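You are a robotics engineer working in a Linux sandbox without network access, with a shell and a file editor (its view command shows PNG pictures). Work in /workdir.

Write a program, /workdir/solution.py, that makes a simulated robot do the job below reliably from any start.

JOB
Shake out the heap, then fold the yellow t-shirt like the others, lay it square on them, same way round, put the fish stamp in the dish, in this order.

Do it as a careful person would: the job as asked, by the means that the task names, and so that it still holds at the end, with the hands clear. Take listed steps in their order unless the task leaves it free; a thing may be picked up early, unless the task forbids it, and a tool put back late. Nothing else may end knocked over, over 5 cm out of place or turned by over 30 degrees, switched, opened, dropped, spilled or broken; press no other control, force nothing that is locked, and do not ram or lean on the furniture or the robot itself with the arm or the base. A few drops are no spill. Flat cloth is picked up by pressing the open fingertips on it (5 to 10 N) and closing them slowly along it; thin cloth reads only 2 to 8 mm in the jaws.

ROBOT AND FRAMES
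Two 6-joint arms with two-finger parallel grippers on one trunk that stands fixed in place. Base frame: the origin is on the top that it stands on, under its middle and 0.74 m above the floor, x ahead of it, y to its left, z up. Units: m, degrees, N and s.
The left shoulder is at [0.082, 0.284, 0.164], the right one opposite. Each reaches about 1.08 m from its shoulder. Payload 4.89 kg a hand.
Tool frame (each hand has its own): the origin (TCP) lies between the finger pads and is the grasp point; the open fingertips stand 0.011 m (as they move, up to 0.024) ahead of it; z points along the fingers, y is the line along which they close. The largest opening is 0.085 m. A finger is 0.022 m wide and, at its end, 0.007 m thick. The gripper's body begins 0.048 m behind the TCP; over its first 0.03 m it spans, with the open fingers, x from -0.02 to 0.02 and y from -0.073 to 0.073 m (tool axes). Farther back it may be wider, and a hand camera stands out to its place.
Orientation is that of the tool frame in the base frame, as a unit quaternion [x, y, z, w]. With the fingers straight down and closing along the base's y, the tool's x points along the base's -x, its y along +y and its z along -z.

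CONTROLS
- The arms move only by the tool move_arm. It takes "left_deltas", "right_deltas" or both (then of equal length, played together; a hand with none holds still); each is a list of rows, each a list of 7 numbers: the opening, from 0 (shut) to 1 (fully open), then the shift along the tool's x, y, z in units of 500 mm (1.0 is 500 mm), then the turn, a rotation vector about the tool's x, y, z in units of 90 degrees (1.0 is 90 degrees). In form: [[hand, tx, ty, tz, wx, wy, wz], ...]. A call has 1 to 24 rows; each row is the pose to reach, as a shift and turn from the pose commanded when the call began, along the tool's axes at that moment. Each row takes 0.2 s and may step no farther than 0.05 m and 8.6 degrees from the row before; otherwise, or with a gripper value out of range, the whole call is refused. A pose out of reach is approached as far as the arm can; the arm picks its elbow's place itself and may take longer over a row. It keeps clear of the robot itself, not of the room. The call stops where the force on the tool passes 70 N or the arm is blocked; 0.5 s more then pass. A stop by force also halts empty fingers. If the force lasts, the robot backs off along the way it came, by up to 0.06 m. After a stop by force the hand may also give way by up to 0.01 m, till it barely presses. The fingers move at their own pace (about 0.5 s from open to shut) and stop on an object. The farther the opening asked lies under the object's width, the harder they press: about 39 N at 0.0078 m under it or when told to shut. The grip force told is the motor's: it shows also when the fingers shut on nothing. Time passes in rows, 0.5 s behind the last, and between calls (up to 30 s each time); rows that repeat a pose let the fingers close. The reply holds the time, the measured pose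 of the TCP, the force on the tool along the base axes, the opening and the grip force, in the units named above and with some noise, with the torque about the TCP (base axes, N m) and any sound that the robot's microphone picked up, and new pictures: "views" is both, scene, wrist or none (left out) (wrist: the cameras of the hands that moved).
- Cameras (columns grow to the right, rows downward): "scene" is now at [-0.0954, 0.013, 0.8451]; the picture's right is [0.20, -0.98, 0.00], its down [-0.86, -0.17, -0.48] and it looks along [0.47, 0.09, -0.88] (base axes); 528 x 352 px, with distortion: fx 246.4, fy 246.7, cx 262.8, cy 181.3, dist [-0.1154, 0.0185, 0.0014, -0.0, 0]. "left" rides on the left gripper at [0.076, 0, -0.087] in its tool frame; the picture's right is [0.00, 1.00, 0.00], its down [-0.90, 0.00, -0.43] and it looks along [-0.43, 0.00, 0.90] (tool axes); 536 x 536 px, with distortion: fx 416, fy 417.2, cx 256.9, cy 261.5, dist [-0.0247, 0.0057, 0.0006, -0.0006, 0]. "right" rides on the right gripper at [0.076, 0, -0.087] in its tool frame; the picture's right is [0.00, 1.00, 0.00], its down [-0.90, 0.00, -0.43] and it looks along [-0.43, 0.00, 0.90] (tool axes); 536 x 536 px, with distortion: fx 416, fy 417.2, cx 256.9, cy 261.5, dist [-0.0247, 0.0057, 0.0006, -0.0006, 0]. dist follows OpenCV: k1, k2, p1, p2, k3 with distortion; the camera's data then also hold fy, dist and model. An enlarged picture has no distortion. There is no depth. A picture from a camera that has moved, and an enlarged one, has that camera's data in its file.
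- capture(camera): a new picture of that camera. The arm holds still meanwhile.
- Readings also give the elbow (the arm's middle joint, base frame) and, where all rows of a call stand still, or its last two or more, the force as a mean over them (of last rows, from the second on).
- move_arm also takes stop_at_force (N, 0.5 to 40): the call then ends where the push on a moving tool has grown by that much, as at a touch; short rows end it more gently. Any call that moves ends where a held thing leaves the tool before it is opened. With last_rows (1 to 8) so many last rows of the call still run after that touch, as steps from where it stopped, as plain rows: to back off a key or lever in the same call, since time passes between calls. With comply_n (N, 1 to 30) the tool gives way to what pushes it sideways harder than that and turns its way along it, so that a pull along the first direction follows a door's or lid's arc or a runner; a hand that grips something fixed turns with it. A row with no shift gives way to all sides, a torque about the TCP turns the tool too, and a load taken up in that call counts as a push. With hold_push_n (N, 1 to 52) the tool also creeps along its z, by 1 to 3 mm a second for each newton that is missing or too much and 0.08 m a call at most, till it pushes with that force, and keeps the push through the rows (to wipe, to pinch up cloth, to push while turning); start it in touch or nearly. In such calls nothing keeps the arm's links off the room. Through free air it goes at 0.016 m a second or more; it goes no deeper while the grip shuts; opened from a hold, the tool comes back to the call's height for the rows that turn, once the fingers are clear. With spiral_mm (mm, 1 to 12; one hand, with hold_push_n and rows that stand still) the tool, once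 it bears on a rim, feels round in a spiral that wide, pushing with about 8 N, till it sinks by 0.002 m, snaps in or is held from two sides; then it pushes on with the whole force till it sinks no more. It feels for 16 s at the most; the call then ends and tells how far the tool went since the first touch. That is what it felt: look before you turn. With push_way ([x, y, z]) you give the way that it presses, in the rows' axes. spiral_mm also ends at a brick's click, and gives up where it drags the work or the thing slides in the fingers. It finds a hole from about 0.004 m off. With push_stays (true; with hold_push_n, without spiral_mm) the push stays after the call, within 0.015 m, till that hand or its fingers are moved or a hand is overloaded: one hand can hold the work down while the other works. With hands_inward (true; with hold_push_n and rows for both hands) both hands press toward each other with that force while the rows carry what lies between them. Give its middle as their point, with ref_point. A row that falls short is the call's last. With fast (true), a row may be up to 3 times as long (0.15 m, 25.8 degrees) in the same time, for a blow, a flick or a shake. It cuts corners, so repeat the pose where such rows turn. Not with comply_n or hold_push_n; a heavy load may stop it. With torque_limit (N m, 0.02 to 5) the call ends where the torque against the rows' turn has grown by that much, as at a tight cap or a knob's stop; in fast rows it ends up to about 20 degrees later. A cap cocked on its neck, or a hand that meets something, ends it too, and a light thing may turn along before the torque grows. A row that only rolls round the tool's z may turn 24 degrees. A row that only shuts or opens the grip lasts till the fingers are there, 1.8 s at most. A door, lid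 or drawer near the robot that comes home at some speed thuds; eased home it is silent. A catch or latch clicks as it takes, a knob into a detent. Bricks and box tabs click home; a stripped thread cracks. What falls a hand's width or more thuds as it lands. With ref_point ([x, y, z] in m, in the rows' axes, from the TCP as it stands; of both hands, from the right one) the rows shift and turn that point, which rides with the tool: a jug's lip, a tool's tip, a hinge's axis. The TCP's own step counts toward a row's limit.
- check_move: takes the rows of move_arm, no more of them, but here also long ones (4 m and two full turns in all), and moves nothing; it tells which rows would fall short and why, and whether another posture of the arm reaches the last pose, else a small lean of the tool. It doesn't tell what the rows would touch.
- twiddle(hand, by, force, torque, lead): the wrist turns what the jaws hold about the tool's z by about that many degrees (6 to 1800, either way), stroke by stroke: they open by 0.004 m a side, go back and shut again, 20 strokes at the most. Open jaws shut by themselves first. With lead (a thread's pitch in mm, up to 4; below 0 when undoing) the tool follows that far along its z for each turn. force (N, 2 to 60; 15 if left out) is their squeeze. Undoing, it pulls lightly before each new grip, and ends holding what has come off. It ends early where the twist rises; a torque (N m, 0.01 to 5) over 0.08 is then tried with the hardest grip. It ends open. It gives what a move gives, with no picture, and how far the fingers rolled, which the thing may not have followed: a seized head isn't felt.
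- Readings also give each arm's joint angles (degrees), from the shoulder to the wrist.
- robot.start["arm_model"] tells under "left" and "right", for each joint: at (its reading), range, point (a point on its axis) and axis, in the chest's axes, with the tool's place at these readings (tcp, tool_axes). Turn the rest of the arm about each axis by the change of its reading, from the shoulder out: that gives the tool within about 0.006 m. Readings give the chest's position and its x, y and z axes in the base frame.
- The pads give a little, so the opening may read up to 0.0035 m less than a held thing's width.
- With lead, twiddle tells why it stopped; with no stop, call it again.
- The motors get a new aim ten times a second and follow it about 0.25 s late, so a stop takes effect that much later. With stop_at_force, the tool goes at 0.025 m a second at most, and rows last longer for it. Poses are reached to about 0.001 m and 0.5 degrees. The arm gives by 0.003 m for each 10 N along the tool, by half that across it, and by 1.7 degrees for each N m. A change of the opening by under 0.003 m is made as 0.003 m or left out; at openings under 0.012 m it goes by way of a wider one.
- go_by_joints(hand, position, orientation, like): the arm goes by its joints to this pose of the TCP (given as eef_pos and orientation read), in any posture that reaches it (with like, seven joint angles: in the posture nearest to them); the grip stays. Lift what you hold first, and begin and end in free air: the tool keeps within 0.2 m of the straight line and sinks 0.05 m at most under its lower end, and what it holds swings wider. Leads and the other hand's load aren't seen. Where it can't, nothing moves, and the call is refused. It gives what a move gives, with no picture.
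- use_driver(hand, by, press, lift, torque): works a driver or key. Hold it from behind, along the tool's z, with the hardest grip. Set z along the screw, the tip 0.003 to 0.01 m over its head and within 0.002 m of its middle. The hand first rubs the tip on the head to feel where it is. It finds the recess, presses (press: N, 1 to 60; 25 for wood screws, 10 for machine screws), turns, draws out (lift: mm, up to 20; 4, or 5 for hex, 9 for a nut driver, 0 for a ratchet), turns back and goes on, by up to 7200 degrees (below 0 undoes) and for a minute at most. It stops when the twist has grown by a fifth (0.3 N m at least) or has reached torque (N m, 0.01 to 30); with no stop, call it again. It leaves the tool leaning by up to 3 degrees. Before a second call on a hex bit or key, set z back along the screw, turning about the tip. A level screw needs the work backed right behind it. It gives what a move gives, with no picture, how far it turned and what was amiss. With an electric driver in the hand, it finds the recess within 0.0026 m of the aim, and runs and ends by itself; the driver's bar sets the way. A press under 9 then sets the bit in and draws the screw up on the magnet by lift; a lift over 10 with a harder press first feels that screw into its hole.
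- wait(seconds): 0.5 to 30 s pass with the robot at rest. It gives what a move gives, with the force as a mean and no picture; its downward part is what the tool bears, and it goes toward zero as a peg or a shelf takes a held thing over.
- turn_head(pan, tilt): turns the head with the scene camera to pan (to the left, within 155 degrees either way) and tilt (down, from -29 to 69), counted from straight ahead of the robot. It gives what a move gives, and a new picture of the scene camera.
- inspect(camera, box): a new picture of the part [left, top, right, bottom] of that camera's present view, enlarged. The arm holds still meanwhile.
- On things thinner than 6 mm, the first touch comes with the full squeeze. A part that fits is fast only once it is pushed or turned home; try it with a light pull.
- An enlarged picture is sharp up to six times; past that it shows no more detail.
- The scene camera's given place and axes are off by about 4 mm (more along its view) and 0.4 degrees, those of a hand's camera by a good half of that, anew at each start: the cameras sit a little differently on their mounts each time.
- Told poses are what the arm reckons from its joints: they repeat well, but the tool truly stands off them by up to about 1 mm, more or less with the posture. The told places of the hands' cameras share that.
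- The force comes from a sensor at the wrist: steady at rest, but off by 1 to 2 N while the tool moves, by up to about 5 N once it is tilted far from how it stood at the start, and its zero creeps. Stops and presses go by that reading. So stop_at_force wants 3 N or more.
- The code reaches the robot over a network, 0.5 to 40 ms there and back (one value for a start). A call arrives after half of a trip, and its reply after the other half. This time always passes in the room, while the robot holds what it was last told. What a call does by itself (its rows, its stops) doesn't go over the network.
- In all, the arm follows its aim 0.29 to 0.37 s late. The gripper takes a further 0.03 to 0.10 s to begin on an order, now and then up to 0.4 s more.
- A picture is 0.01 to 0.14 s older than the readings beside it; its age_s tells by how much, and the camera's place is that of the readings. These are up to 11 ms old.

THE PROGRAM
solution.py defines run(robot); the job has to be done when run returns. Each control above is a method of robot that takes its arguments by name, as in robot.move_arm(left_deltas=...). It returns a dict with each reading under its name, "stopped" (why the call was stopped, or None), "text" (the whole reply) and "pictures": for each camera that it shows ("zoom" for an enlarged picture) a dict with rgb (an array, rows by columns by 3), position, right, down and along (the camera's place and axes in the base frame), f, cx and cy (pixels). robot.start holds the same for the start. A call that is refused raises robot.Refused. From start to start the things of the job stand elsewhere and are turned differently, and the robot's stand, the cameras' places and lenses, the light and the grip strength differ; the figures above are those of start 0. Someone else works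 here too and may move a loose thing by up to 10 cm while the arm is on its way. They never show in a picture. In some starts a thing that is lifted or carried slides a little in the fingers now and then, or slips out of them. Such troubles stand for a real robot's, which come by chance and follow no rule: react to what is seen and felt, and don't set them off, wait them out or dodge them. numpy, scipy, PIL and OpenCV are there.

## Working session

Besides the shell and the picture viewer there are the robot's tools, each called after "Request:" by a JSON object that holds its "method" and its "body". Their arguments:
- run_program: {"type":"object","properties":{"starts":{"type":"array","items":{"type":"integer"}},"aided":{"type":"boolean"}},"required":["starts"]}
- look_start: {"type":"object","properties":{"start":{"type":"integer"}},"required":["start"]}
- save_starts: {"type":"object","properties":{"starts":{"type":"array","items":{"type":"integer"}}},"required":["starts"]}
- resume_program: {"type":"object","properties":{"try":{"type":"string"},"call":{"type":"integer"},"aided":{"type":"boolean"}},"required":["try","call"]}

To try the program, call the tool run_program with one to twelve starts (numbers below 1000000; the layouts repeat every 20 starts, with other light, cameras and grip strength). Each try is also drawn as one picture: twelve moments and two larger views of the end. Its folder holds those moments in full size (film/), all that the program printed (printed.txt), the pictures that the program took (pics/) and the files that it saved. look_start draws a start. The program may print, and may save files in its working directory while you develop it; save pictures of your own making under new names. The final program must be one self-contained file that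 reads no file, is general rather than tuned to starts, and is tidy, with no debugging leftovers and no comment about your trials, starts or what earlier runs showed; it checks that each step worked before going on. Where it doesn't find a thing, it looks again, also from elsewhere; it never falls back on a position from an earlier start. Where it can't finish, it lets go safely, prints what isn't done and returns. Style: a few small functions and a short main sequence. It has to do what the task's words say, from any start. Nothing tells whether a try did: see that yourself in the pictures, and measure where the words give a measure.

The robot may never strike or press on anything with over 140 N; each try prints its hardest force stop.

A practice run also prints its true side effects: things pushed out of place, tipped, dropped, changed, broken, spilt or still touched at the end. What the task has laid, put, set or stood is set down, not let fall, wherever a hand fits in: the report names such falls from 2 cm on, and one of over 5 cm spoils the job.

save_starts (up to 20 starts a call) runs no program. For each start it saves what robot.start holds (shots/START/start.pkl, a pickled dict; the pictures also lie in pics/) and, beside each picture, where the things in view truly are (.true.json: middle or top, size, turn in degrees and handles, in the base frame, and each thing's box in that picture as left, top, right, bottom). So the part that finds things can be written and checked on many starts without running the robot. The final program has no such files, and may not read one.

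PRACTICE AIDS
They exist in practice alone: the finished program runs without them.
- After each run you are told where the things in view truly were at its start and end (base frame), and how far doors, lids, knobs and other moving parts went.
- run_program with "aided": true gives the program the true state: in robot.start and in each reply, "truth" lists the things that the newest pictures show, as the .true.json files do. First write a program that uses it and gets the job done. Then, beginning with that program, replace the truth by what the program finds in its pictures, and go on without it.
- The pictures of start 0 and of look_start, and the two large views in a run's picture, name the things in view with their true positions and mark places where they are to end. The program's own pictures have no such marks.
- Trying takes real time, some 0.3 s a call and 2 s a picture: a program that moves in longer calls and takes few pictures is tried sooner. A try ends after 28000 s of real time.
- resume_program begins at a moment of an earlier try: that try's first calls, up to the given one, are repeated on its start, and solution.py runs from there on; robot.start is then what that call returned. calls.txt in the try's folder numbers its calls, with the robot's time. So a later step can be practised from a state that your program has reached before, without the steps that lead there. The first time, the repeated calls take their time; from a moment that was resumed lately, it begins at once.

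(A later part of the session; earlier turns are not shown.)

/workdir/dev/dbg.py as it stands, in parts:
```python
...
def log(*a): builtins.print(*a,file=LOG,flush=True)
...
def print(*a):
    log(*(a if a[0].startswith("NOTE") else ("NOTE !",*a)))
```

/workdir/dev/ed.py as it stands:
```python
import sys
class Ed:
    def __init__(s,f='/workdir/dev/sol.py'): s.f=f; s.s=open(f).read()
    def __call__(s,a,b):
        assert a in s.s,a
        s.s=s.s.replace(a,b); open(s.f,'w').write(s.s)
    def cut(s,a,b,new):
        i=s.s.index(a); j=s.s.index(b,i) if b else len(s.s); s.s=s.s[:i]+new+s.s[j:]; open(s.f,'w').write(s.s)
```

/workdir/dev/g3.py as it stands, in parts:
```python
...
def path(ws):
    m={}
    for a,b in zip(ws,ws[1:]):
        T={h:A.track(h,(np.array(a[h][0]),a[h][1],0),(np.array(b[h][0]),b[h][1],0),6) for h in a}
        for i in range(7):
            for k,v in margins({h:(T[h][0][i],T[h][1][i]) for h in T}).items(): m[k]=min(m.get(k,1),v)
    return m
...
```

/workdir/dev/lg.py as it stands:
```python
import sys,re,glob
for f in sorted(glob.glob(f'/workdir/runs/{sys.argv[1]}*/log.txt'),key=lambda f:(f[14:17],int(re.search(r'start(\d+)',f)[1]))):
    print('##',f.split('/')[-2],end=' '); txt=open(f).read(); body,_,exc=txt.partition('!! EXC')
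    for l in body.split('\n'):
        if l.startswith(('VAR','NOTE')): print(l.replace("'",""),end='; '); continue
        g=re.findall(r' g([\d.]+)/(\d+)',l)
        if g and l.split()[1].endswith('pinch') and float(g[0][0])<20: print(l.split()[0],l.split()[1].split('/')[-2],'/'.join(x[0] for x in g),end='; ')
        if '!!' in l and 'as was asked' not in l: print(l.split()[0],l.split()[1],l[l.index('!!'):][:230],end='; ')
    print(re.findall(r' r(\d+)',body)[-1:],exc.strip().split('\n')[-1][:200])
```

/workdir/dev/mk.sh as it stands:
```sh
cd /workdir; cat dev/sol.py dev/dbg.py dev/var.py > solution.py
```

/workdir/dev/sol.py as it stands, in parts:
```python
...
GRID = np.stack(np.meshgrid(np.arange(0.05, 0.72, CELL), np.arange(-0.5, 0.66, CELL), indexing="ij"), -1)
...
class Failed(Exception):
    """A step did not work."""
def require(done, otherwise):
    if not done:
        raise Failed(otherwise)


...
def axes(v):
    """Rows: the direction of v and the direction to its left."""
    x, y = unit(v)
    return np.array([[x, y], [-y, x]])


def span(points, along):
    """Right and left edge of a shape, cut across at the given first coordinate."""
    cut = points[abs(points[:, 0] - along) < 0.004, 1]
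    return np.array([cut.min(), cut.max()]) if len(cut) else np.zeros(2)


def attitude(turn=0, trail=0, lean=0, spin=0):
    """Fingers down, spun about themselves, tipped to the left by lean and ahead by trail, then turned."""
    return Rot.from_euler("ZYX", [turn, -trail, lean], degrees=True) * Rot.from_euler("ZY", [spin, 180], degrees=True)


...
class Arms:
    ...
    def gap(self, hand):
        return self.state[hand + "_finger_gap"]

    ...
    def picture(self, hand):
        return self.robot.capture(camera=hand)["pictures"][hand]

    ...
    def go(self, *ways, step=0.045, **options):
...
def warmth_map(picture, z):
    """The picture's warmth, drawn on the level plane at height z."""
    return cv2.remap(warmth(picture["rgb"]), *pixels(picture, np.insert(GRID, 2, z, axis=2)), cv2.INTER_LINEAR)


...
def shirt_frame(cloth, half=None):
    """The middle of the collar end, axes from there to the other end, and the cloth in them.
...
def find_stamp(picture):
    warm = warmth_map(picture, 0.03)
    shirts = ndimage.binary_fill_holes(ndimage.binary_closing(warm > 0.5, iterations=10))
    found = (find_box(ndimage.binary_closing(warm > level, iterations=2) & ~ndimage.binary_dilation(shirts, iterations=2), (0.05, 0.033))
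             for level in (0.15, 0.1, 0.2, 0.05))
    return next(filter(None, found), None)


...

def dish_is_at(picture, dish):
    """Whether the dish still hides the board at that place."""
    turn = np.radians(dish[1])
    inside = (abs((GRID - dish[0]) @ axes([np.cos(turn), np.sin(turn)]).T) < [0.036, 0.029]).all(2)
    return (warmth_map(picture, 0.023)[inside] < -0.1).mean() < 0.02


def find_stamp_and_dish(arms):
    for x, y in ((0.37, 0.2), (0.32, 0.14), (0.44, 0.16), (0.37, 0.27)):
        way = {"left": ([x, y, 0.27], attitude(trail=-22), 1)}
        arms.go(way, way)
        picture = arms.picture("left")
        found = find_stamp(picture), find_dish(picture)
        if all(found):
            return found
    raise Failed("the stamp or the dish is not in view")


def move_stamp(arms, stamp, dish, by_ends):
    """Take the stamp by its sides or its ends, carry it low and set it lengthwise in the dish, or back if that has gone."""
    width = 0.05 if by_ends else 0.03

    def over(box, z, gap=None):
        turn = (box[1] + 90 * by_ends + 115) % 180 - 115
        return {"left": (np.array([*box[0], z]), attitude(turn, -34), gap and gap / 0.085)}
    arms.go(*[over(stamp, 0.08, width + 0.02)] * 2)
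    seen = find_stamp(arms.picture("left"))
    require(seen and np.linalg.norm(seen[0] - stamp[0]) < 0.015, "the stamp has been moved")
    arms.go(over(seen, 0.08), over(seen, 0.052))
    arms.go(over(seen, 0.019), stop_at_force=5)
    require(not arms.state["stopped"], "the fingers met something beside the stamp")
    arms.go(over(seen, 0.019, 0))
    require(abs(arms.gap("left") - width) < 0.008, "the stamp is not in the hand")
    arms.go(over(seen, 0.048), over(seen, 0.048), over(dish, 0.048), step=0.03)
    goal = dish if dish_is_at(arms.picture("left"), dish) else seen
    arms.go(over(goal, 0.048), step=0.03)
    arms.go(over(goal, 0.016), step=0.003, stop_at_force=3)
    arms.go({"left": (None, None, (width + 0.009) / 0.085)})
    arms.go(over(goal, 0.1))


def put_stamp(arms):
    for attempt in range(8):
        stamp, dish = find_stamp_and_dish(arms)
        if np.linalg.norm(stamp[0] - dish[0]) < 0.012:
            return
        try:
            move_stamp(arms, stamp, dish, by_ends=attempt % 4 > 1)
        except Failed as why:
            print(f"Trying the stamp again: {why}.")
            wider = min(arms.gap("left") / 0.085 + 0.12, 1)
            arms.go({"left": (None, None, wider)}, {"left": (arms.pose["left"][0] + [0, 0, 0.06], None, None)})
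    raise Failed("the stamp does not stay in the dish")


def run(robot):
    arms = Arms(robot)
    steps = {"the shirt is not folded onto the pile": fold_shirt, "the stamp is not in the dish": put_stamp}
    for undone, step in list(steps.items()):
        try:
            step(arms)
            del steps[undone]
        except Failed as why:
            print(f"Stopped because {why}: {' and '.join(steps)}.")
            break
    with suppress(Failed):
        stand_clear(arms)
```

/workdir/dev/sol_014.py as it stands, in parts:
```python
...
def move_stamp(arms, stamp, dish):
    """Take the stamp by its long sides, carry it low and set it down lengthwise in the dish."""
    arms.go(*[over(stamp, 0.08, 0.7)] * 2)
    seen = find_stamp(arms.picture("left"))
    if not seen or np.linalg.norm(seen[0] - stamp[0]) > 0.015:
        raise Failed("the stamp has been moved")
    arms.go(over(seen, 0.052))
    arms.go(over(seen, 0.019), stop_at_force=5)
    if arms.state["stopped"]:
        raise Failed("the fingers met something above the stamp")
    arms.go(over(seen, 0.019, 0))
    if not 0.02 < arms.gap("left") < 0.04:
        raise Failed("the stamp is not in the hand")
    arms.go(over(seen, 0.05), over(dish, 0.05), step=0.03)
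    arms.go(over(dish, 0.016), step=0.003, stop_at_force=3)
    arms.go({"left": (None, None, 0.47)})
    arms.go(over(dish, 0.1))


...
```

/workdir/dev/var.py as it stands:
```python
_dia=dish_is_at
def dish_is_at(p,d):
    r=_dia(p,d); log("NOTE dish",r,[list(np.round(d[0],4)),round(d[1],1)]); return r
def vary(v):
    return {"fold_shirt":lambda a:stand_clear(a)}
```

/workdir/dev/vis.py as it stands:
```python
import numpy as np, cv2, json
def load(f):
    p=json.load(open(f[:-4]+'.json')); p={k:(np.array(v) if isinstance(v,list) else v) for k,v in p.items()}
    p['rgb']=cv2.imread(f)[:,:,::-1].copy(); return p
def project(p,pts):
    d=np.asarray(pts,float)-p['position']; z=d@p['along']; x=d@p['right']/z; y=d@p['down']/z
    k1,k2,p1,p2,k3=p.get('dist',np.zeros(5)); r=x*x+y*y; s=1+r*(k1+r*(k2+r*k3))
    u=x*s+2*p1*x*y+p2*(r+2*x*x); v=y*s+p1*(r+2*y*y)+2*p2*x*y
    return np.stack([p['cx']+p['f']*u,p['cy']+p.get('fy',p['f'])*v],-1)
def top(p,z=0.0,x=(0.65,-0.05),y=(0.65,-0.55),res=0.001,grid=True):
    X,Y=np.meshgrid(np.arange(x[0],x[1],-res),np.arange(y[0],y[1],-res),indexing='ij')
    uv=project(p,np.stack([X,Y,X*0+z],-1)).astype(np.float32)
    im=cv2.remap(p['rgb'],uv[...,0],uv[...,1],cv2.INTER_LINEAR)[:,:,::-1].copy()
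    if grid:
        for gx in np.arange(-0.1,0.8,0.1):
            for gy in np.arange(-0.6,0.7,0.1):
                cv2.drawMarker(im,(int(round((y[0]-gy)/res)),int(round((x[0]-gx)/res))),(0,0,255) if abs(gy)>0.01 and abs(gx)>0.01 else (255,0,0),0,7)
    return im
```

View /workdir/pics/m.png

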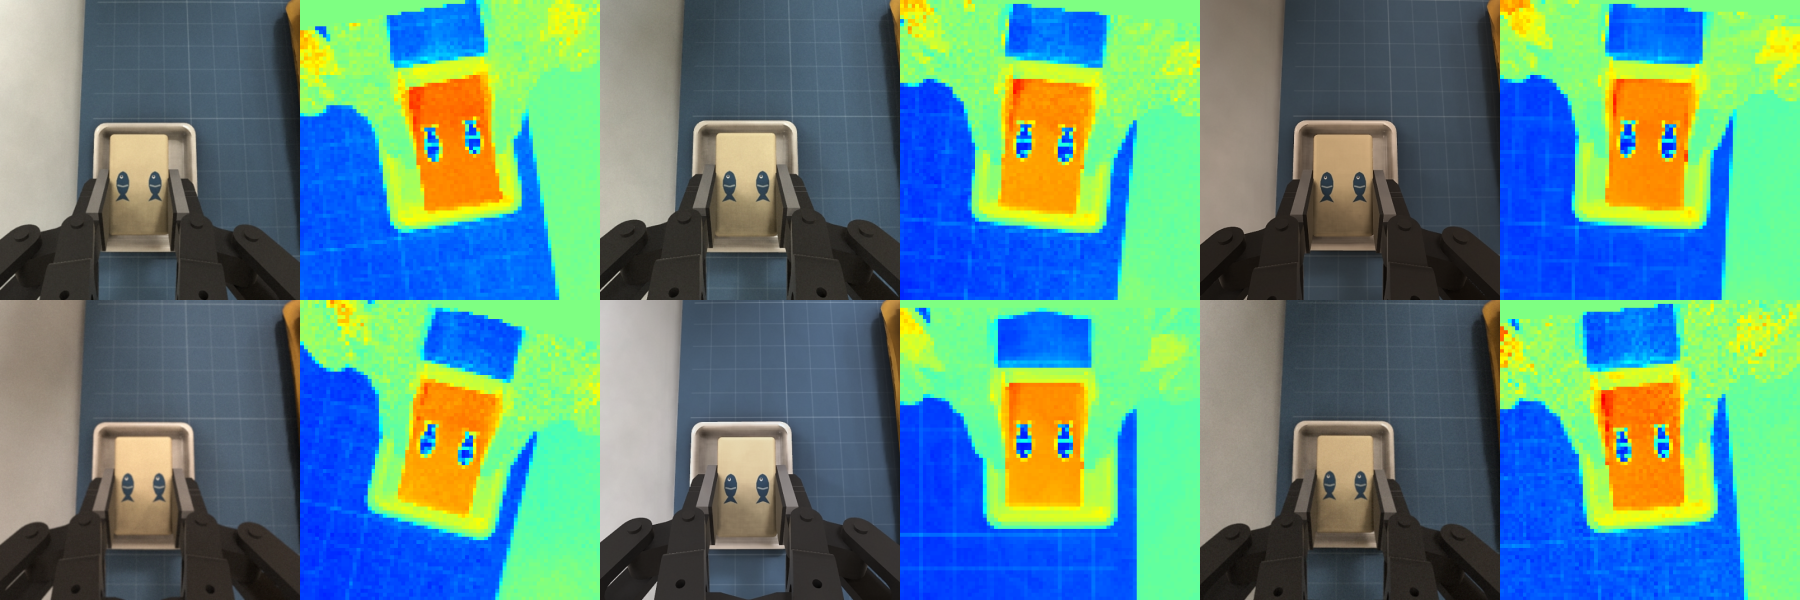

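```bash
cd /workdir; for s in 120 121 123; do echo "## $s"; grep -v capture runs/029_start$s/log.txt | sed 's/ TRUE.*!!/ !!/; s/ TRUE.*//; s/|\[0.42[0-9]*, -0.[01][^|]*g85...\/0//' | cut -c1-150 | awk '/NOTE/ || /find_stamp_and/ {print; next} {print}' | sed -n '12,48p'; done | grep -v find_stamp_and | sed 's/put_stamp\/move_stamp//' | head -100
```

```text
## 120
13   t23.6 r27 |[0.2782, 0.2007, 0.0391] F[-0.2, 0.7, 0.2] g38.9/0 |[0.4269, -0.1001, 0.4928] F[0.1, 0.0, -1.1] g85.3/0
14   t24.7 r28 |[0.2773, 0.2002, 0.1202] F[-0.2, 0.1, 0.3] g38.9/0 |[0.4269, -0.1001, 0.4928] F[0.6, 0.3, -1.2] g85.3/0
17   t31.9 r35 |[0.2765, 0.2009, 0.0994] F[-0.2, 0.0, 0.2] g49.9/0 |[0.4269, -0.1002, 0.4928] F[0.2, 0.4, -1.1] g85.3/0
19   t33.1 r37 |[0.2799, 0.2006, 0.0718] F[0.1, 0.6, 0.5] g49.9/0 |[0.4269, -0.1001, 0.4928] F[0.4, 0.2, -1.2] g85.3/0
20   t35.2 r38 |[0.28, 0.2007, 0.0387] F[0.6, -0.3, 0.4] g49.9/0 |[0.4269, -0.1001, 0.4928] F[0.3, 0.2, -1.2] g85.3/0
21   t36.2 r40 |[0.2799, 0.2006, 0.0389] F[0.6, -0.4, 1.5] g29.9/32 |[0.4269, -0.1001, 0.4928] F[0.5, 0.1, -1.3] g85.3/0
22   t39.9 r44 |[0.4262, 0.2133, 0.0678] F[-0.9, -1.6, -0.5] g29.9/33 |[0.4269, -0.1001, 0.4928] F[0.3, -0.2, -1.2] g85.3/0
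NOTE dish False [[np.float32(0.413), np.float32(0.214)], np.float32(0.0)]
24   t43.3 r48 |[0.2799, 0.2004, 0.0676] F[0.0, -0.1, -0.1] g29.9/33 |[0.4269, -0.1001, 0.4928] F[0.3, -0.3, -1.2] g85.3/0
25   t46.3 r52 |[0.28, 0.2003, 0.0389] F[-0.1, 0.0, 1.2] g29.9/32 |[0.4269, -0.1002, 0.4928] F[0.6, 0.0, -1.1] g85.3/0 !! stopped 
26   t47.4 r53 |[0.28, 0.2003, 0.0389] F[-0.3, -0.4, 0.5] g38.9/0 |[0.4269, -0.1001, 0.4928] F[0.3, 0.3, -1.1] g85.3/0
27   t48.5 r54 |[0.2796, 0.2007, 0.1193] F[-0.9, -0.3, -0.1] g38.9/0 |[0.4269, -0.1001, 0.4928] F[0.0, 0.1, -0.8] g85.3/0
30   t54.1 r59 |[0.2924, 0.2139, 0.0996] F[-0.7, -1.0, 0.1] g70.5/0 |[0.4269, -0.1001, 0.4928] F[0.6, 0.2, -1.2] g85.3/0
32   t55.4 r62 |[0.2913, 0.2123, 0.0719] F[-0.9, -0.8, 0.5] g70.5/0 |[0.4269, -0.1001, 0.4928] F[0.1, -0.1, -1.2] g85.3/0
33   t57.4 r63 |[0.291, 0.2122, 0.0386] F[-1.5, -1.2, -0.2] g70.5/0 |[0.4269, -0.1001, 0.4928] F[0.4, 0.6, -0.9] g85.3/0
34   t58.7 r64 |[0.291, 0.2122, 0.0386] F[-1.2, -1.1, -0.3] g0.0/27 |[0.4269, -0.1001, 0.4928] F[0.4, 0.0, -0.9] g85.3/0
NOTE ! Trying the stamp again: the stamp is not in the hand.
35 put_stamp  t60.2 r65 |[0.2909, 0.2123, 0.0986] F[-0.7, -0.8, -0.9] g9.9/0 |[0.4269, -0.1001, 0.4928] F[0.3, 0.1, -1.1] g85.3/0
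38   t64.2 r71 |[0.3427, 0.2752, 0.0998] F[-1.2, -1.1, -0.2] g69.9/0 |[0.427, -0.1002, 0.4928] F[0.5, 0.1, -0.9] g85.3/0
40   t65.4 r73 |[0.3434, 0.2751, 0.0721] F[-0.7, -0.8, 0.7] g69.9/0 |[0.4269, -0.1001, 0.4928] F[0.5, 0.2, -1.0] g85.3/0
41   t67.3 r75 |[0.3436, 0.2748, 0.0489] F[-1.0, -0.8, -0.7] g69.9/0 |[0.4269, -0.1001, 0.4928] F[0.5, 0.4, -1.5] g85.3/0 !! stopp
NOTE ! Trying the stamp again: the fingers met something beside the stamp.
42 put_stamp  t68.8 r76 |[0.3436, 0.2746, 0.1096] F[-1.1, -0.6, 0.0] g80.0/0 |[0.4269, -0.1001, 0.4928] F[0.7, 0.1, -1.0] g85.3/0
45   t75.2 r82 |[0.3283, 0.2632, 0.1006] F[0.0, 0.4, 0.7] g49.6/0 |[0.4269, -0.1001, 0.4928] F[0.2, -0.2, -1.2] g85.3/0
47   t76.5 r84 |[0.3325, 0.2635, 0.0724] F[-0.5, 0.2, 0.7] g49.6/0 |[0.4269, -0.1001, 0.4928] F[0.5, 0.4, -1.5] g85.3/0
48   t78.5 r86 |[0.3327, 0.2638, 0.0392] F[0.0, -0.7, 0.8] g49.6/0 |[0.4269, -0.1001, 0.4928] F[0.1, 0.4, -1.1] g85.3/0
49   t79.8 r87 |[0.3325, 0.2639, 0.0392] F[0.2, -0.6, 0.9] g29.9/33 |[0.4269, -0.1001, 0.4928] F[0.6, 0.1, -1.1] g85.3/0
50   t83.7 r91 |[0.4266, 0.214, 0.0687] F[-1.4, -0.9, -0.8] g29.9/33 |[0.4269, -0.1001, 0.4928] F[0.6, 0.1, -1.2] g85.3/0
NOTE dish False [[np.float32(0.413), np.float32(0.214)], np.float32(0.0)]
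52   t87.2 r96 |[0.3326, 0.2641, 0.0686] F[0.7, -0.1, 0.4] g29.9/33 |[0.4269, -0.1001, 0.4928] F[0.7, -0.2, -1.2] g85.3/0
53   t89.9 r99 |[0.3329, 0.2641, 0.0434] F[0.1, -0.2, 0.4] g29.9/33 |[0.4269, -0.1002, 0.4928] F[0.3, 0.0, -1.3] g85.3/0 !! stoppe
54   t91.0 r100 |[0.3329, 0.2641, 0.0434] F[-0.2, -0.2, 0.1] g38.9/0 |[0.4269, -0.1001, 0.4928] F[0.6, 0.3, -0.8] g85.3/0
55   t92.1 r101 |[0.3325, 0.2639, 0.1204] F[0.1, 0.7, 0.2] g38.9/0 |[0.4268, -0.1, 0.4928] F[0.2, 0.3, -1.2] g85.3/0
## 121
13   t23.0 r30 |[0.2713, 0.198, 0.0386] F[-0.5, 0.7, 1.2] g38.7/0 |[0.4266, -0.1002, 0.493] F[1.1, -0.1, -0.5] g85.3/0
14   t24.1 r31 |[0.2703, 0.1981, 0.1191] F[-0.4, 0.7, 0.2] g38.7/0 |[0.4266, -0.1002, 0.493] F[1.2, -0.2, -0.7] g85.3/0
17   t30.8 r38 |[0.2724, 0.1981, 0.0999] F[0.0, 0.8, 0.8] g49.9/0 |[0.4266, -0.1003, 0.493] F[1.2, 0.0, -0.9] g85.3/0
19   t32.0 r40 |[0.2689, 0.1985, 0.0715] F[0.5, 0.7, 1.0] g49.9/0 |[0.4266, -0.1002, 0.493] F[1.3, 0.1, -0.8] g85.3/0
20   t34.0 r41 |[0.269, 0.1987, 0.0386] F[-0.4, 0.3, 0.9] g49.9/0 |[0.4266, -0.1002, 0.493] F[1.3, 0.2, -0.3] g85.3/0
21   t35.7 r44 |[0.2692, 0.1986, 0.039] F[-0.3, 0.2, 2.4] g30.1/26 |[0.4266, -0.1002, 0.493] F[1.2, 0.5, -1.0] g85.3/0
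22   t39.4 r49 |[0.4261, 0.2214, 0.0673] F[0.1, -0.3, -1.0] g30.1/26 |[0.4266, -0.1003, 0.493] F[1.4, -0.4, -1.1] g85.3/0
NOTE dish False [[np.float32(0.4131), np.float32(0.2206)], np.float32(3.8)]
24   t42.7 r55 |[0.2693, 0.1981, 0.0677] F[0.7, 0.6, 0.9] g30.1/26 |[0.4266, -0.1002, 0.493] F[1.2, 0.1, -0.8] g85.3/0
25   t44.8 r57 |[0.2695, 0.198, 0.0506] F[0.4, 0.2, 1.0] g30.1/26 |[0.4266, -0.1003, 0.493] F[1.1, 0.1, -0.8] g85.3/0 !! stopped i
26   t45.9 r59 |[0.2695, 0.198, 0.0506] F[-0.3, 0.2, 1.1] g38.7/0 |[0.4266, -0.1002, 0.493] F[1.3, 0.0, -0.9] g85.3/0
27   t47.0 r60 |[0.2693, 0.1992, 0.1199] F[-0.3, 0.4, 0.6] g38.7/0 |[0.4266, -0.1002, 0.493] F[1.0, 0.0, -0.9] g85.3/0
30   t52.3 r65 |[0.2818, 0.2213, 0.1] F[0.2, -0.5, -0.6] g70.1/0 |[0.4266, -0.1002, 0.493] F[1.4, 0.0, -0.6] g85.3/0
32   t53.5 r67 |[0.2828, 0.2218, 0.072] F[0.0, -0.1, -0.7] g70.1/0 |[0.4266, -0.1002, 0.493] F[1.2, 0.0, -0.7] g85.3/0
33   t55.5 r69 |[0.2827, 0.2218, 0.0396] F[0.0, -0.5, -1.0] g70.1/0 |[0.4266, -0.1003, 0.493] F[1.3, -0.2, -0.9] g85.3/0
34   t57.2 r71 |[0.2832, 0.2219, 0.0399] F[-0.8, -0.4, 2.9] g49.9/26 |[0.4266, -0.1002, 0.493] F[1.2, 0.0, -0.8] g85.3/0
35   t60.9 r75 |[0.4158, 0.2073, 0.0684] F[-0.5, 0.5, 0.2] g49.9/25 |[0.4267, -0.1003, 0.493] F[1.3, 0.0, -0.9] g85.3/0
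NOTE dish False [[np.float32(0.4148), np.float32(0.221)], np.float32(3.4)]
37   t64.2 r79 |[0.2829, 0.2222, 0.0683] F[0.2, -0.9, -1.1] g49.9/26 |[0.4266, -0.1002, 0.493] F[1.2, 0.1, -0.6] g85.3/0
38   t67.1 r82 |[0.2828, 0.2221, 0.0399] F[0.3, -0.4, -0.3] g49.9/25 |[0.4266, -0.1003, 0.493] F[1.3, -0.4, -0.6] g85.3/0 !! stopp
39   t68.2 r84 |[0.2828, 0.2221, 0.0399] F[0.1, -0.3, -1.3] g58.9/0 |[0.4266, -0.1002, 0.493] F[1.2, 0.1, -1.0] g85.3/0
40   t69.3 r85 |[0.2836, 0.222, 0.1197] F[0.2, -0.6, -1.2] g58.9/0 |[0.4267, -0.1002, 0.493] F[0.7, 0.0, -0.9] g85.3/0
43   t73.2 r90 |[0.2832, 0.2198, 0.0995] F[0.5, -0.4, -0.7] g70.4/0 |[0.4266, -0.1002, 0.493] F[1.2, 0.3, -1.1] g85.3/0
45   t74.4 r92 |[0.2834, 0.2198, 0.0717] F[0.2, 0.0, -1.1] g70.4/0 |[0.4266, -0.1002, 0.493] F[1.5, 0.0, -0.9] g85.3/0
46   t76.4 r94 |[0.2829, 0.2201, 0.0388] F[0.0, -0.5, -0.7] g70.4/0 |[0.4266, -0.1002, 0.493] F[1.4, 0.0, -0.2] g85.3/0
47   t78.3 r96 |[0.2831, 0.2201, 0.0391] F[0.1, -0.3, -0.2] g49.9/26 |[0.4266, -0.1002, 0.493] F[1.0, -0.2, -0.8] g85.3/0
48   t82.0 r100 |[0.4163, 0.2076, 0.0681] F[-0.4, -0.2, 0.3] g49.9/26 |[0.4266, -0.1003, 0.493] F[1.6, 0.3, -0.7] g85.3/0
NOTE dish False [[np.float32(0.4149), np.float32(0.2208)], np.float32(3.2)]
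50   t85.4 r105 |[0.2834, 0.2206, 0.0678] F[0.8, -0.5, -1.3] g49.9/26 |[0.4266, -0.1002, 0.493] F[1.6, -0.2, -0.5] g85.3/0
51   t88.2 r109 |[0.2833, 0.2203, 0.0362] F[0.0, -0.6, -0.8] g49.9/25 |[0.4266, -0.1003, 0.493] F[1.3, -0.1, -0.7] g85.3/0
52   t89.3 r110 |[0.2833, 0.2203, 0.0362] F[0.1, -0.1, -0.9] g58.9/0 |[0.4266, -0.1002, 0.493] F[1.4, -0.1, -0.9] g85.3/0
53   t90.4 r111 |[0.2836, 0.2201, 0.1201] F[-0.2, -0.2, -1.3] g58.9/0 |[0.4266, -0.1002, 0.493] F[1.3, 0.1, -0.6] g85.3/0
56   t95.9 r118 |[0.2707, 0.2039, 0.1001] F[0.4, 0.2, 1.0] g49.9/0 |[0.4267, -0.1003, 0.493] F[1.1, -0.1, -0.7] g85.3/0
## 123
14   t23.5 r26 |[0.2546, 0.3071, 0.0724] F[0.1, -1.5, 1.0] g49.9/0 |[0.4268, -0.0998, 0.4937] F[-0.4, -0.9, 0.4] g85.2/0
15   t25.4 r28 |[0.2545, 0.307, 0.039] F[0.2, -0.9, 1.1] g49.9/0 |[0.4268, -0.0998, 0.4937] F[-0.3, -1.0, 0.4] g85.2/0
16   t27.0 r30 |[0.2545, 0.3068, 0.0395] F[-0.3, -1.6, 0.9] g30.0/32 |[0.4269, -0.0999, 0.4937] F[-0.5, -1.1, 0.5] g85.2/0
17   t30.7 r34 |[0.357, 0.2127, 0.0679] F[-1.5, -0.3, -0.1] g30.0/31 |[0.4268, -0.0998, 0.4937] F[-0.3, -0.8, 0.4] g85.2/0
NOTE dish False [[np.float32(0.344), np.float32(0.217)], np.float32(-18.4)]
19   t34.1 r39 |[0.2545, 0.3068, 0.0682] F[0.1, -1.3, 0.1] g30.0/32 |[0.4268, -0.0997, 0.4937] F[-0.4, -0.9, 0.3] g85.2/0
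20   t37.0 r42 |[0.2555, 0.3065, 0.0395] F[0.4, -0.9, 1.5] g30.0/31 |[0.4269, -0.0999, 0.4937] F[-0.3, -0.8, 0.3] g85.2/0 !! stopp
21   t38.1 r44 |[0.2545, 0.3068, 0.0396] F[0.4, -1.2, 1.0] g38.9/0 |[0.4268, -0.0998, 0.4937] F[-0.2, -0.8, 0.3] g85.2/0
22   t39.3 r45 |[0.2551, 0.3051, 0.119] F[-0.3, -1.0, 1.1] g38.9/0 |[0.4268, -0.0997, 0.4936] F[-0.2, -0.9, 0.0] g85.2/0
25   t46.1 r51 |[0.2724, 0.3068, 0.1002] F[-0.8, 0.1, 0.1] g69.6/0 |[0.4269, -0.0998, 0.4937] F[-0.2, -0.8, -0.1] g85.2/0
27   t47.2 r53 |[0.2677, 0.3121, 0.0717] F[-1.0, 0.1, 0.5] g69.6/0 |[0.4268, -0.0998, 0.4937] F[-0.1, -1.0, 0.0] g85.2/0
28   t48.9 r54 |[0.2675, 0.3119, 0.0528] F[-1.1, 0.2, -0.3] g69.6/0 |[0.4269, -0.0998, 0.4937] F[-0.1, -1.0, 0.0] g85.2/0 !! stopp
NOTE ! Trying the stamp again: the fingers met something beside the stamp.
29 put_stamp  t50.3 r56 |[0.2673, 0.3119, 0.1132] F[-0.5, 0.0, -0.4] g79.7/0 |[0.4268, -0.0998, 0.4937] F[-0.1, -0.9, 0.0] g85.2/0
32   t55.7 r61 |[0.2746, 0.3065, 0.1004] F[-0.4, 0.0, 0.0] g69.6/0 |[0.4269, -0.0998, 0.4937] F[-0.1, -1.0, 0.1] g85.2/0
34   t56.9 r63 |[0.269, 0.3121, 0.0721] F[-0.8, 0.3, 0.6] g69.6/0 |[0.4268, -0.0998, 0.4937] F[-0.1, -1.1, 0.0] g85.2/0
35   t58.8 r65 |[0.2689, 0.3122, 0.0394] F[-0.7, 0.0, 0.4] g69.6/0 |[0.4268, -0.0998, 0.4937] F[0.1, -0.9, 0.0] g85.2/0
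36   t60.6 r66 |[0.2691, 0.3122, 0.0398] F[-0.1, -0.1, 0.5] g49.9/32 |[0.4269, -0.0998, 0.4937] F[0.1, -1.0, 0.1] g85.2/0
37   t64.3 r70 |[0.34, 0.2041, 0.0686] F[-0.2, -0.8, 0.7] g49.9/31 |[0.4268, -0.0999, 0.4937] F[0.0, -1.0, 0.1] g85.2/0
NOTE dish False [[np.float32(0.3442), np.float32(0.2166)], np.float32(-18.4)]
39   t67.6 r75 |[0.2691, 0.3115, 0.0685] F[-0.1, -0.7, -0.3] g49.9/31 |[0.4269, -0.0998, 0.4937] F[0.0, -1.0, -0.1] g85.2/0
40   t70.5 r77 |[0.2695, 0.3117, 0.0397] F[-0.8, 0.0, 1.8] g49.9/32 |[0.4269, -0.0999, 0.4937] F[0.0, -1.1, -0.1] g85.2/0 !! stopp
41   t71.5 r79 |[0.2694, 0.3117, 0.0396] F[-1.0, 0.2, 0.7] g58.8/0 |[0.4269, -0.0998, 0.4937] F[-0.1, -1.1, -0.2] g85.2/0
42   t72.5 r80 |[0.269, 0.3119, 0.1198] F[-0.6, 0.1, -0.4] g58.8/0 |[0.4268, -0.0998, 0.4936] F[-0.1, -1.0, 0.0] g85.2/0
45   t78.6 r87 |[0.2565, 0.295, 0.1] F[0.1, -1.0, 1.1] g49.9/0 |[0.4268, -0.0998, 0.4937] F[0.0, -1.1, -0.2] g85.2/0
47   t79.7 r89 |[0.2518, 0.3047, 0.0715] F[-0.2, -0.7, 1.5] g49.9/0 |[0.4268, -0.0998, 0.4937] F[-0.2, -0.9, 0.0] g85.2/0
48   t81.6 r90 |[0.252, 0.3048, 0.0392] F[-0.3, -1.7, 0.2] g49.9/0 |[0.4268, -0.0998, 0.4937] F[-0.1, -0.9, 0.0] g85.2/0
49   t83.2 r92 |[0.2523, 0.3045, 0.0394] F[-0.6, -0.8, 4.6] g30.0/31 |[0.4268, -0.0999, 0.4937] F[-0.2, -0.8, 0.0] g85.2/0
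50   t86.8 r97 |[0.3573, 0.212, 0.0675] F[-1.0, 0.3, 0.0] g30.0/32 |[0.4269, -0.0998, 0.4937] F[-0.3, -1.1, 0.0] g85.2/0
NOTE dish False [[np.float32(0.3445), np.float32(0.2165)], np.float32(-18.4)]
52   t90.2 r103 |[0.252, 0.3052, 0.0683] F[0.0, -1.5, 0.2] g30.0/31 |[0.4268, -0.0997, 0.4937] F[-0.5, -0.9, 0.0] g85.2/0
```

View /workdir/runs/029_start120/film.png

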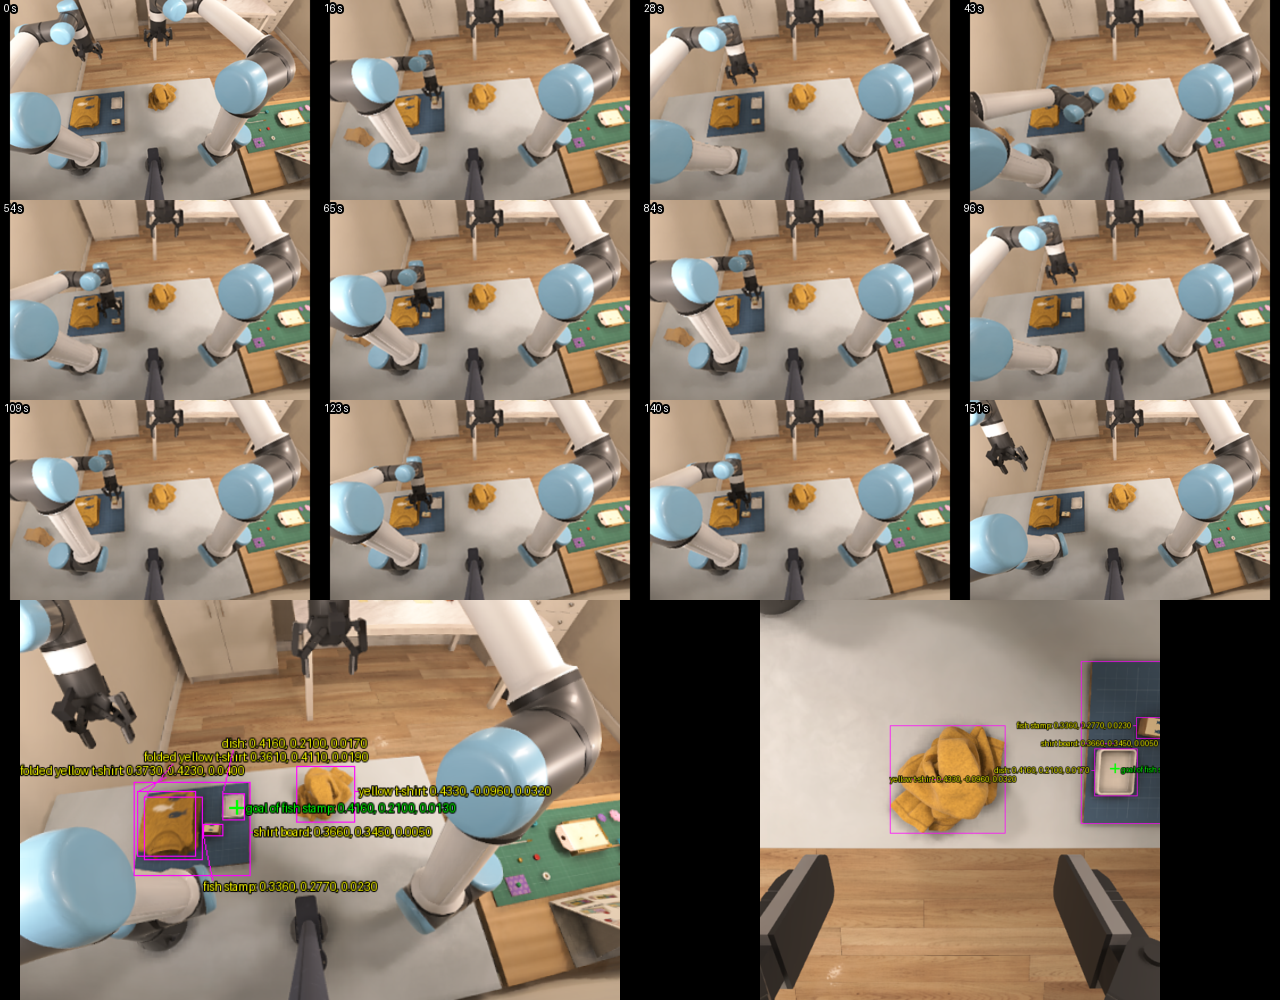

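```bash
cd /workdir/dev; python3 - <<'EOF'
from ed import *
rep=Ed()
rep.cut('def dish_is_at(','def find_stamp_and_dish(','''def dish_is_at(picture, dish):
    """Whether the dish still hides the board at that place."""
    board = ndimage.binary_opening(warmth_map(picture, 0.023) < -0.1, iterations=4)
    turn = np.radians(dish[1])
    return not (abs((GRID[board] - dish[0]) @ axes([np.cos(turn), np.sin(turn)]).T) < [0.032, 0.025]).all(1).any())


''')
rep.cut('def move_stamp(','def run(','''def move_stamp(arms, stamp, dish, by_ends):
    """Take the stamp by its sides or its ends, carry it low and set it lengthwise in the dish, or back if that has gone."""
    width = 0.05 if by_ends else 0.03

    def over(box, z, gap=None):
        turn = (box[1] + 90 * by_ends + 115) % 180 - 115
        return {"left": (np.array([*box[0], z]), attitude(turn, -34), gap and gap / 0.085)}
    arms.go(*[over(stamp, 0.08, width + 0.02)] * 2)
    seen = find_stamp(arms.picture("left"))
    require(seen and np.linalg.norm(seen[0] - stamp[0]) < 0.015, "the stamp has been moved")
    arms.go(over(seen, 0.08), over(seen, 0.052))
    arms.go(over(seen, 0.019), stop_at_force=5)
    require(not arms.state["stopped"], "the fingers met something beside the stamp")
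    arms.go(over(seen, 0.019, 0))
    require(abs(arms.gap("left") - width) < 0.008, "the stamp is not in the hand")
    arms.go(over(seen, 0.048), over(seen, 0.048), over(dish, 0.048), step=0.03)
    goal = dish if dish_is_at(arms.picture("left"), dish) else seen
    arms.go(over(goal, 0.048), step=0.03)
    arms.go(over(goal, 0.016), step=0.003, stop_at_force=4)
    arms.go({"left": (None, None, (width + 0.009) / 0.085)})
    arms.go(over(goal, 0.1))


def put_stamp(arms):
    by_ends = False
    for _ in range(8):
        stamp, dish = find_stamp_and_dish(arms)
        if np.linalg.norm(stamp[0] - dish[0]) < 0.012:
            return
        try:
            move_stamp(arms, stamp, dish, by_ends)
        except Failed as why:
            print(f"Trying the stamp again: {why}.")
            by_ends ^= "beside" in str(why)
            wider = min(arms.gap("left") / 0.085 + 0.12, 1)
            arms.go({"left": (None, None, wider)}, {"left": (arms.pose["left"][0] + [0, 0, 0.06], None, None)})
    raise Failed("the stamp does not stay in the dish")


''')
EOF
cat > x1.py <<'EOF'
import sys; sys.path.insert(0,'/workdir/dev')
from vis import *; import glob,re,sol
R=[]
for d in sorted(glob.glob('/workdir/runs/029*')):
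    L=open(d+'/log.txt').read().split('\n'); caps=[l for l in L if ' capture ' in l or l.startswith('NOTE dish')]
    fs=[f for f in sorted(glob.glob(d+'/pics/*_left.png')) if '/000_' not in f]
    n=-1
    for l in caps:
        if not l.startswith('NOTE'): n+=1; continue
        dish=eval(l.split(' ',3)[3]); p=load(fs[n])
        R.append([sol.dish_is_at(p,(np.add(dish[0],s),dish[1])) for s in [(0,0),(0.004,0),(-0.004,0),(0,0.004),(0,-0.004),(0.014,0),(-0.014,0),(0,0.014),(0,-0.014)]])
print(len(R),np.mean(R,0))
EOF
python3 x1.py; grep -h '!!' ../runs/029*/log.txt | sed 's/.*!!//' | cut -c1-110 | sed 's/[0-9.]\+/N/g' | sort | uniq -c
```

```text
     79  stopped in row N (left hand): the force on the tool changed by as much as was asked; the commanded pose now 
      9  stopped in row N (left hand): the force on the tool changed by as much as was asked; the commanded pose now lTraceback (most recent call last):
  File "/workdir/dev/x1.py", line 2, in <module>
    from vis import *; import glob,re,sol
                       ^^^^^^^^^^^^^^^^^^
  File "/workdir/dev/sol.py", line 552
    return not (abs((GRID[board] - dish[0]) @ axes([np.cos(turn), np.sin(turn)]).T) < [0.032, 0.025]).all(1).any())
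                                                                                                                  ^
SyntaxError: unmatched ')'
```

```bash
cd /workdir/dev; python3 - <<'EOF'
from ed import *
rep=Ed()
rep('''    return not (abs((GRID[board] - dish[0]) @ axes([np.cos(turn), np.sin(turn)]).T) < [0.032, 0.025]).all(1).any())
''','''    local = (GRID[board] - dish[0]) @ axes([np.cos(turn), np.sin(turn)]).T
    return (abs(local) > [0.032, 0.025]).any(1).all()
''')
EOF
python3 x1.py
```

```text
85 [1.         1.         1.         1.         1.         0.11764706
 0.04705882 0.05882353 1.        ]
```

```bash
cd /workdir/dev; python3 - <<'EOF'
from ed import *
rep=Ed()
rep('''            by_ends ^= "beside" in str(why)
''','''            if arms.state["stopped"]:
                by_ends = not by_ends
''')
EOF
cat > note.py <<'EOF'
_fc,_fp,PILE=find_cloth,find_pile,[]
def find_pile(a):
    PILE.clear(); p=_fp(a); PILE.append(p); return p
def find_cloth(arms,hand,z=0.0):
    c,f=_fc(arms,hand,z); who=traceback.extract_stack()[-2].name
    if who=="check_shape":
        l=shirt_frame(c)[2]; e=l[:,0].max(); log("NOTE",np.int32(1000*np.array([e,*[np.ptp(span(l,at)) for at in (e-0.14,e-0.03)],np.ptp(l[:,1])])))
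    if who=="smooth" and f: p=PILE[0]; log("NOTE pull",np.int32(1000*p.frame@(min(f,key=p.frame[0].dot)-p.fish)))
    if who=="check_pile": p=PILE[0]; l=(c-p.end)@p.frame.T; log("NOTE off",np.int32(1000*(np.array([l.min(0),l.max(0)])-[[-0.229,-0.095],[0,0.095]]).ravel()))
    return c,f
EOF
echo 'def vary(v): return {}' > var.py; echo 'cd /workdir; cat dev/sol.py dev/dbg.py dev/note.py dev/var.py > solution.py' > mk.sh; sh mk.sh; python3 -c "
import sys; sys.path.insert(0,'/workdir'); import os; os.chdir('/tmp'); import solution"; sed -i "s/if g and l.split()\[1\].endswith('pinch') and float(g\[0\]\[0\])<20:/if len(sys.argv)>2 and g and l.split()[1].endswith('pinch') and float(g[0][0])<20:/" lg.py
```

```text
(no output)
```

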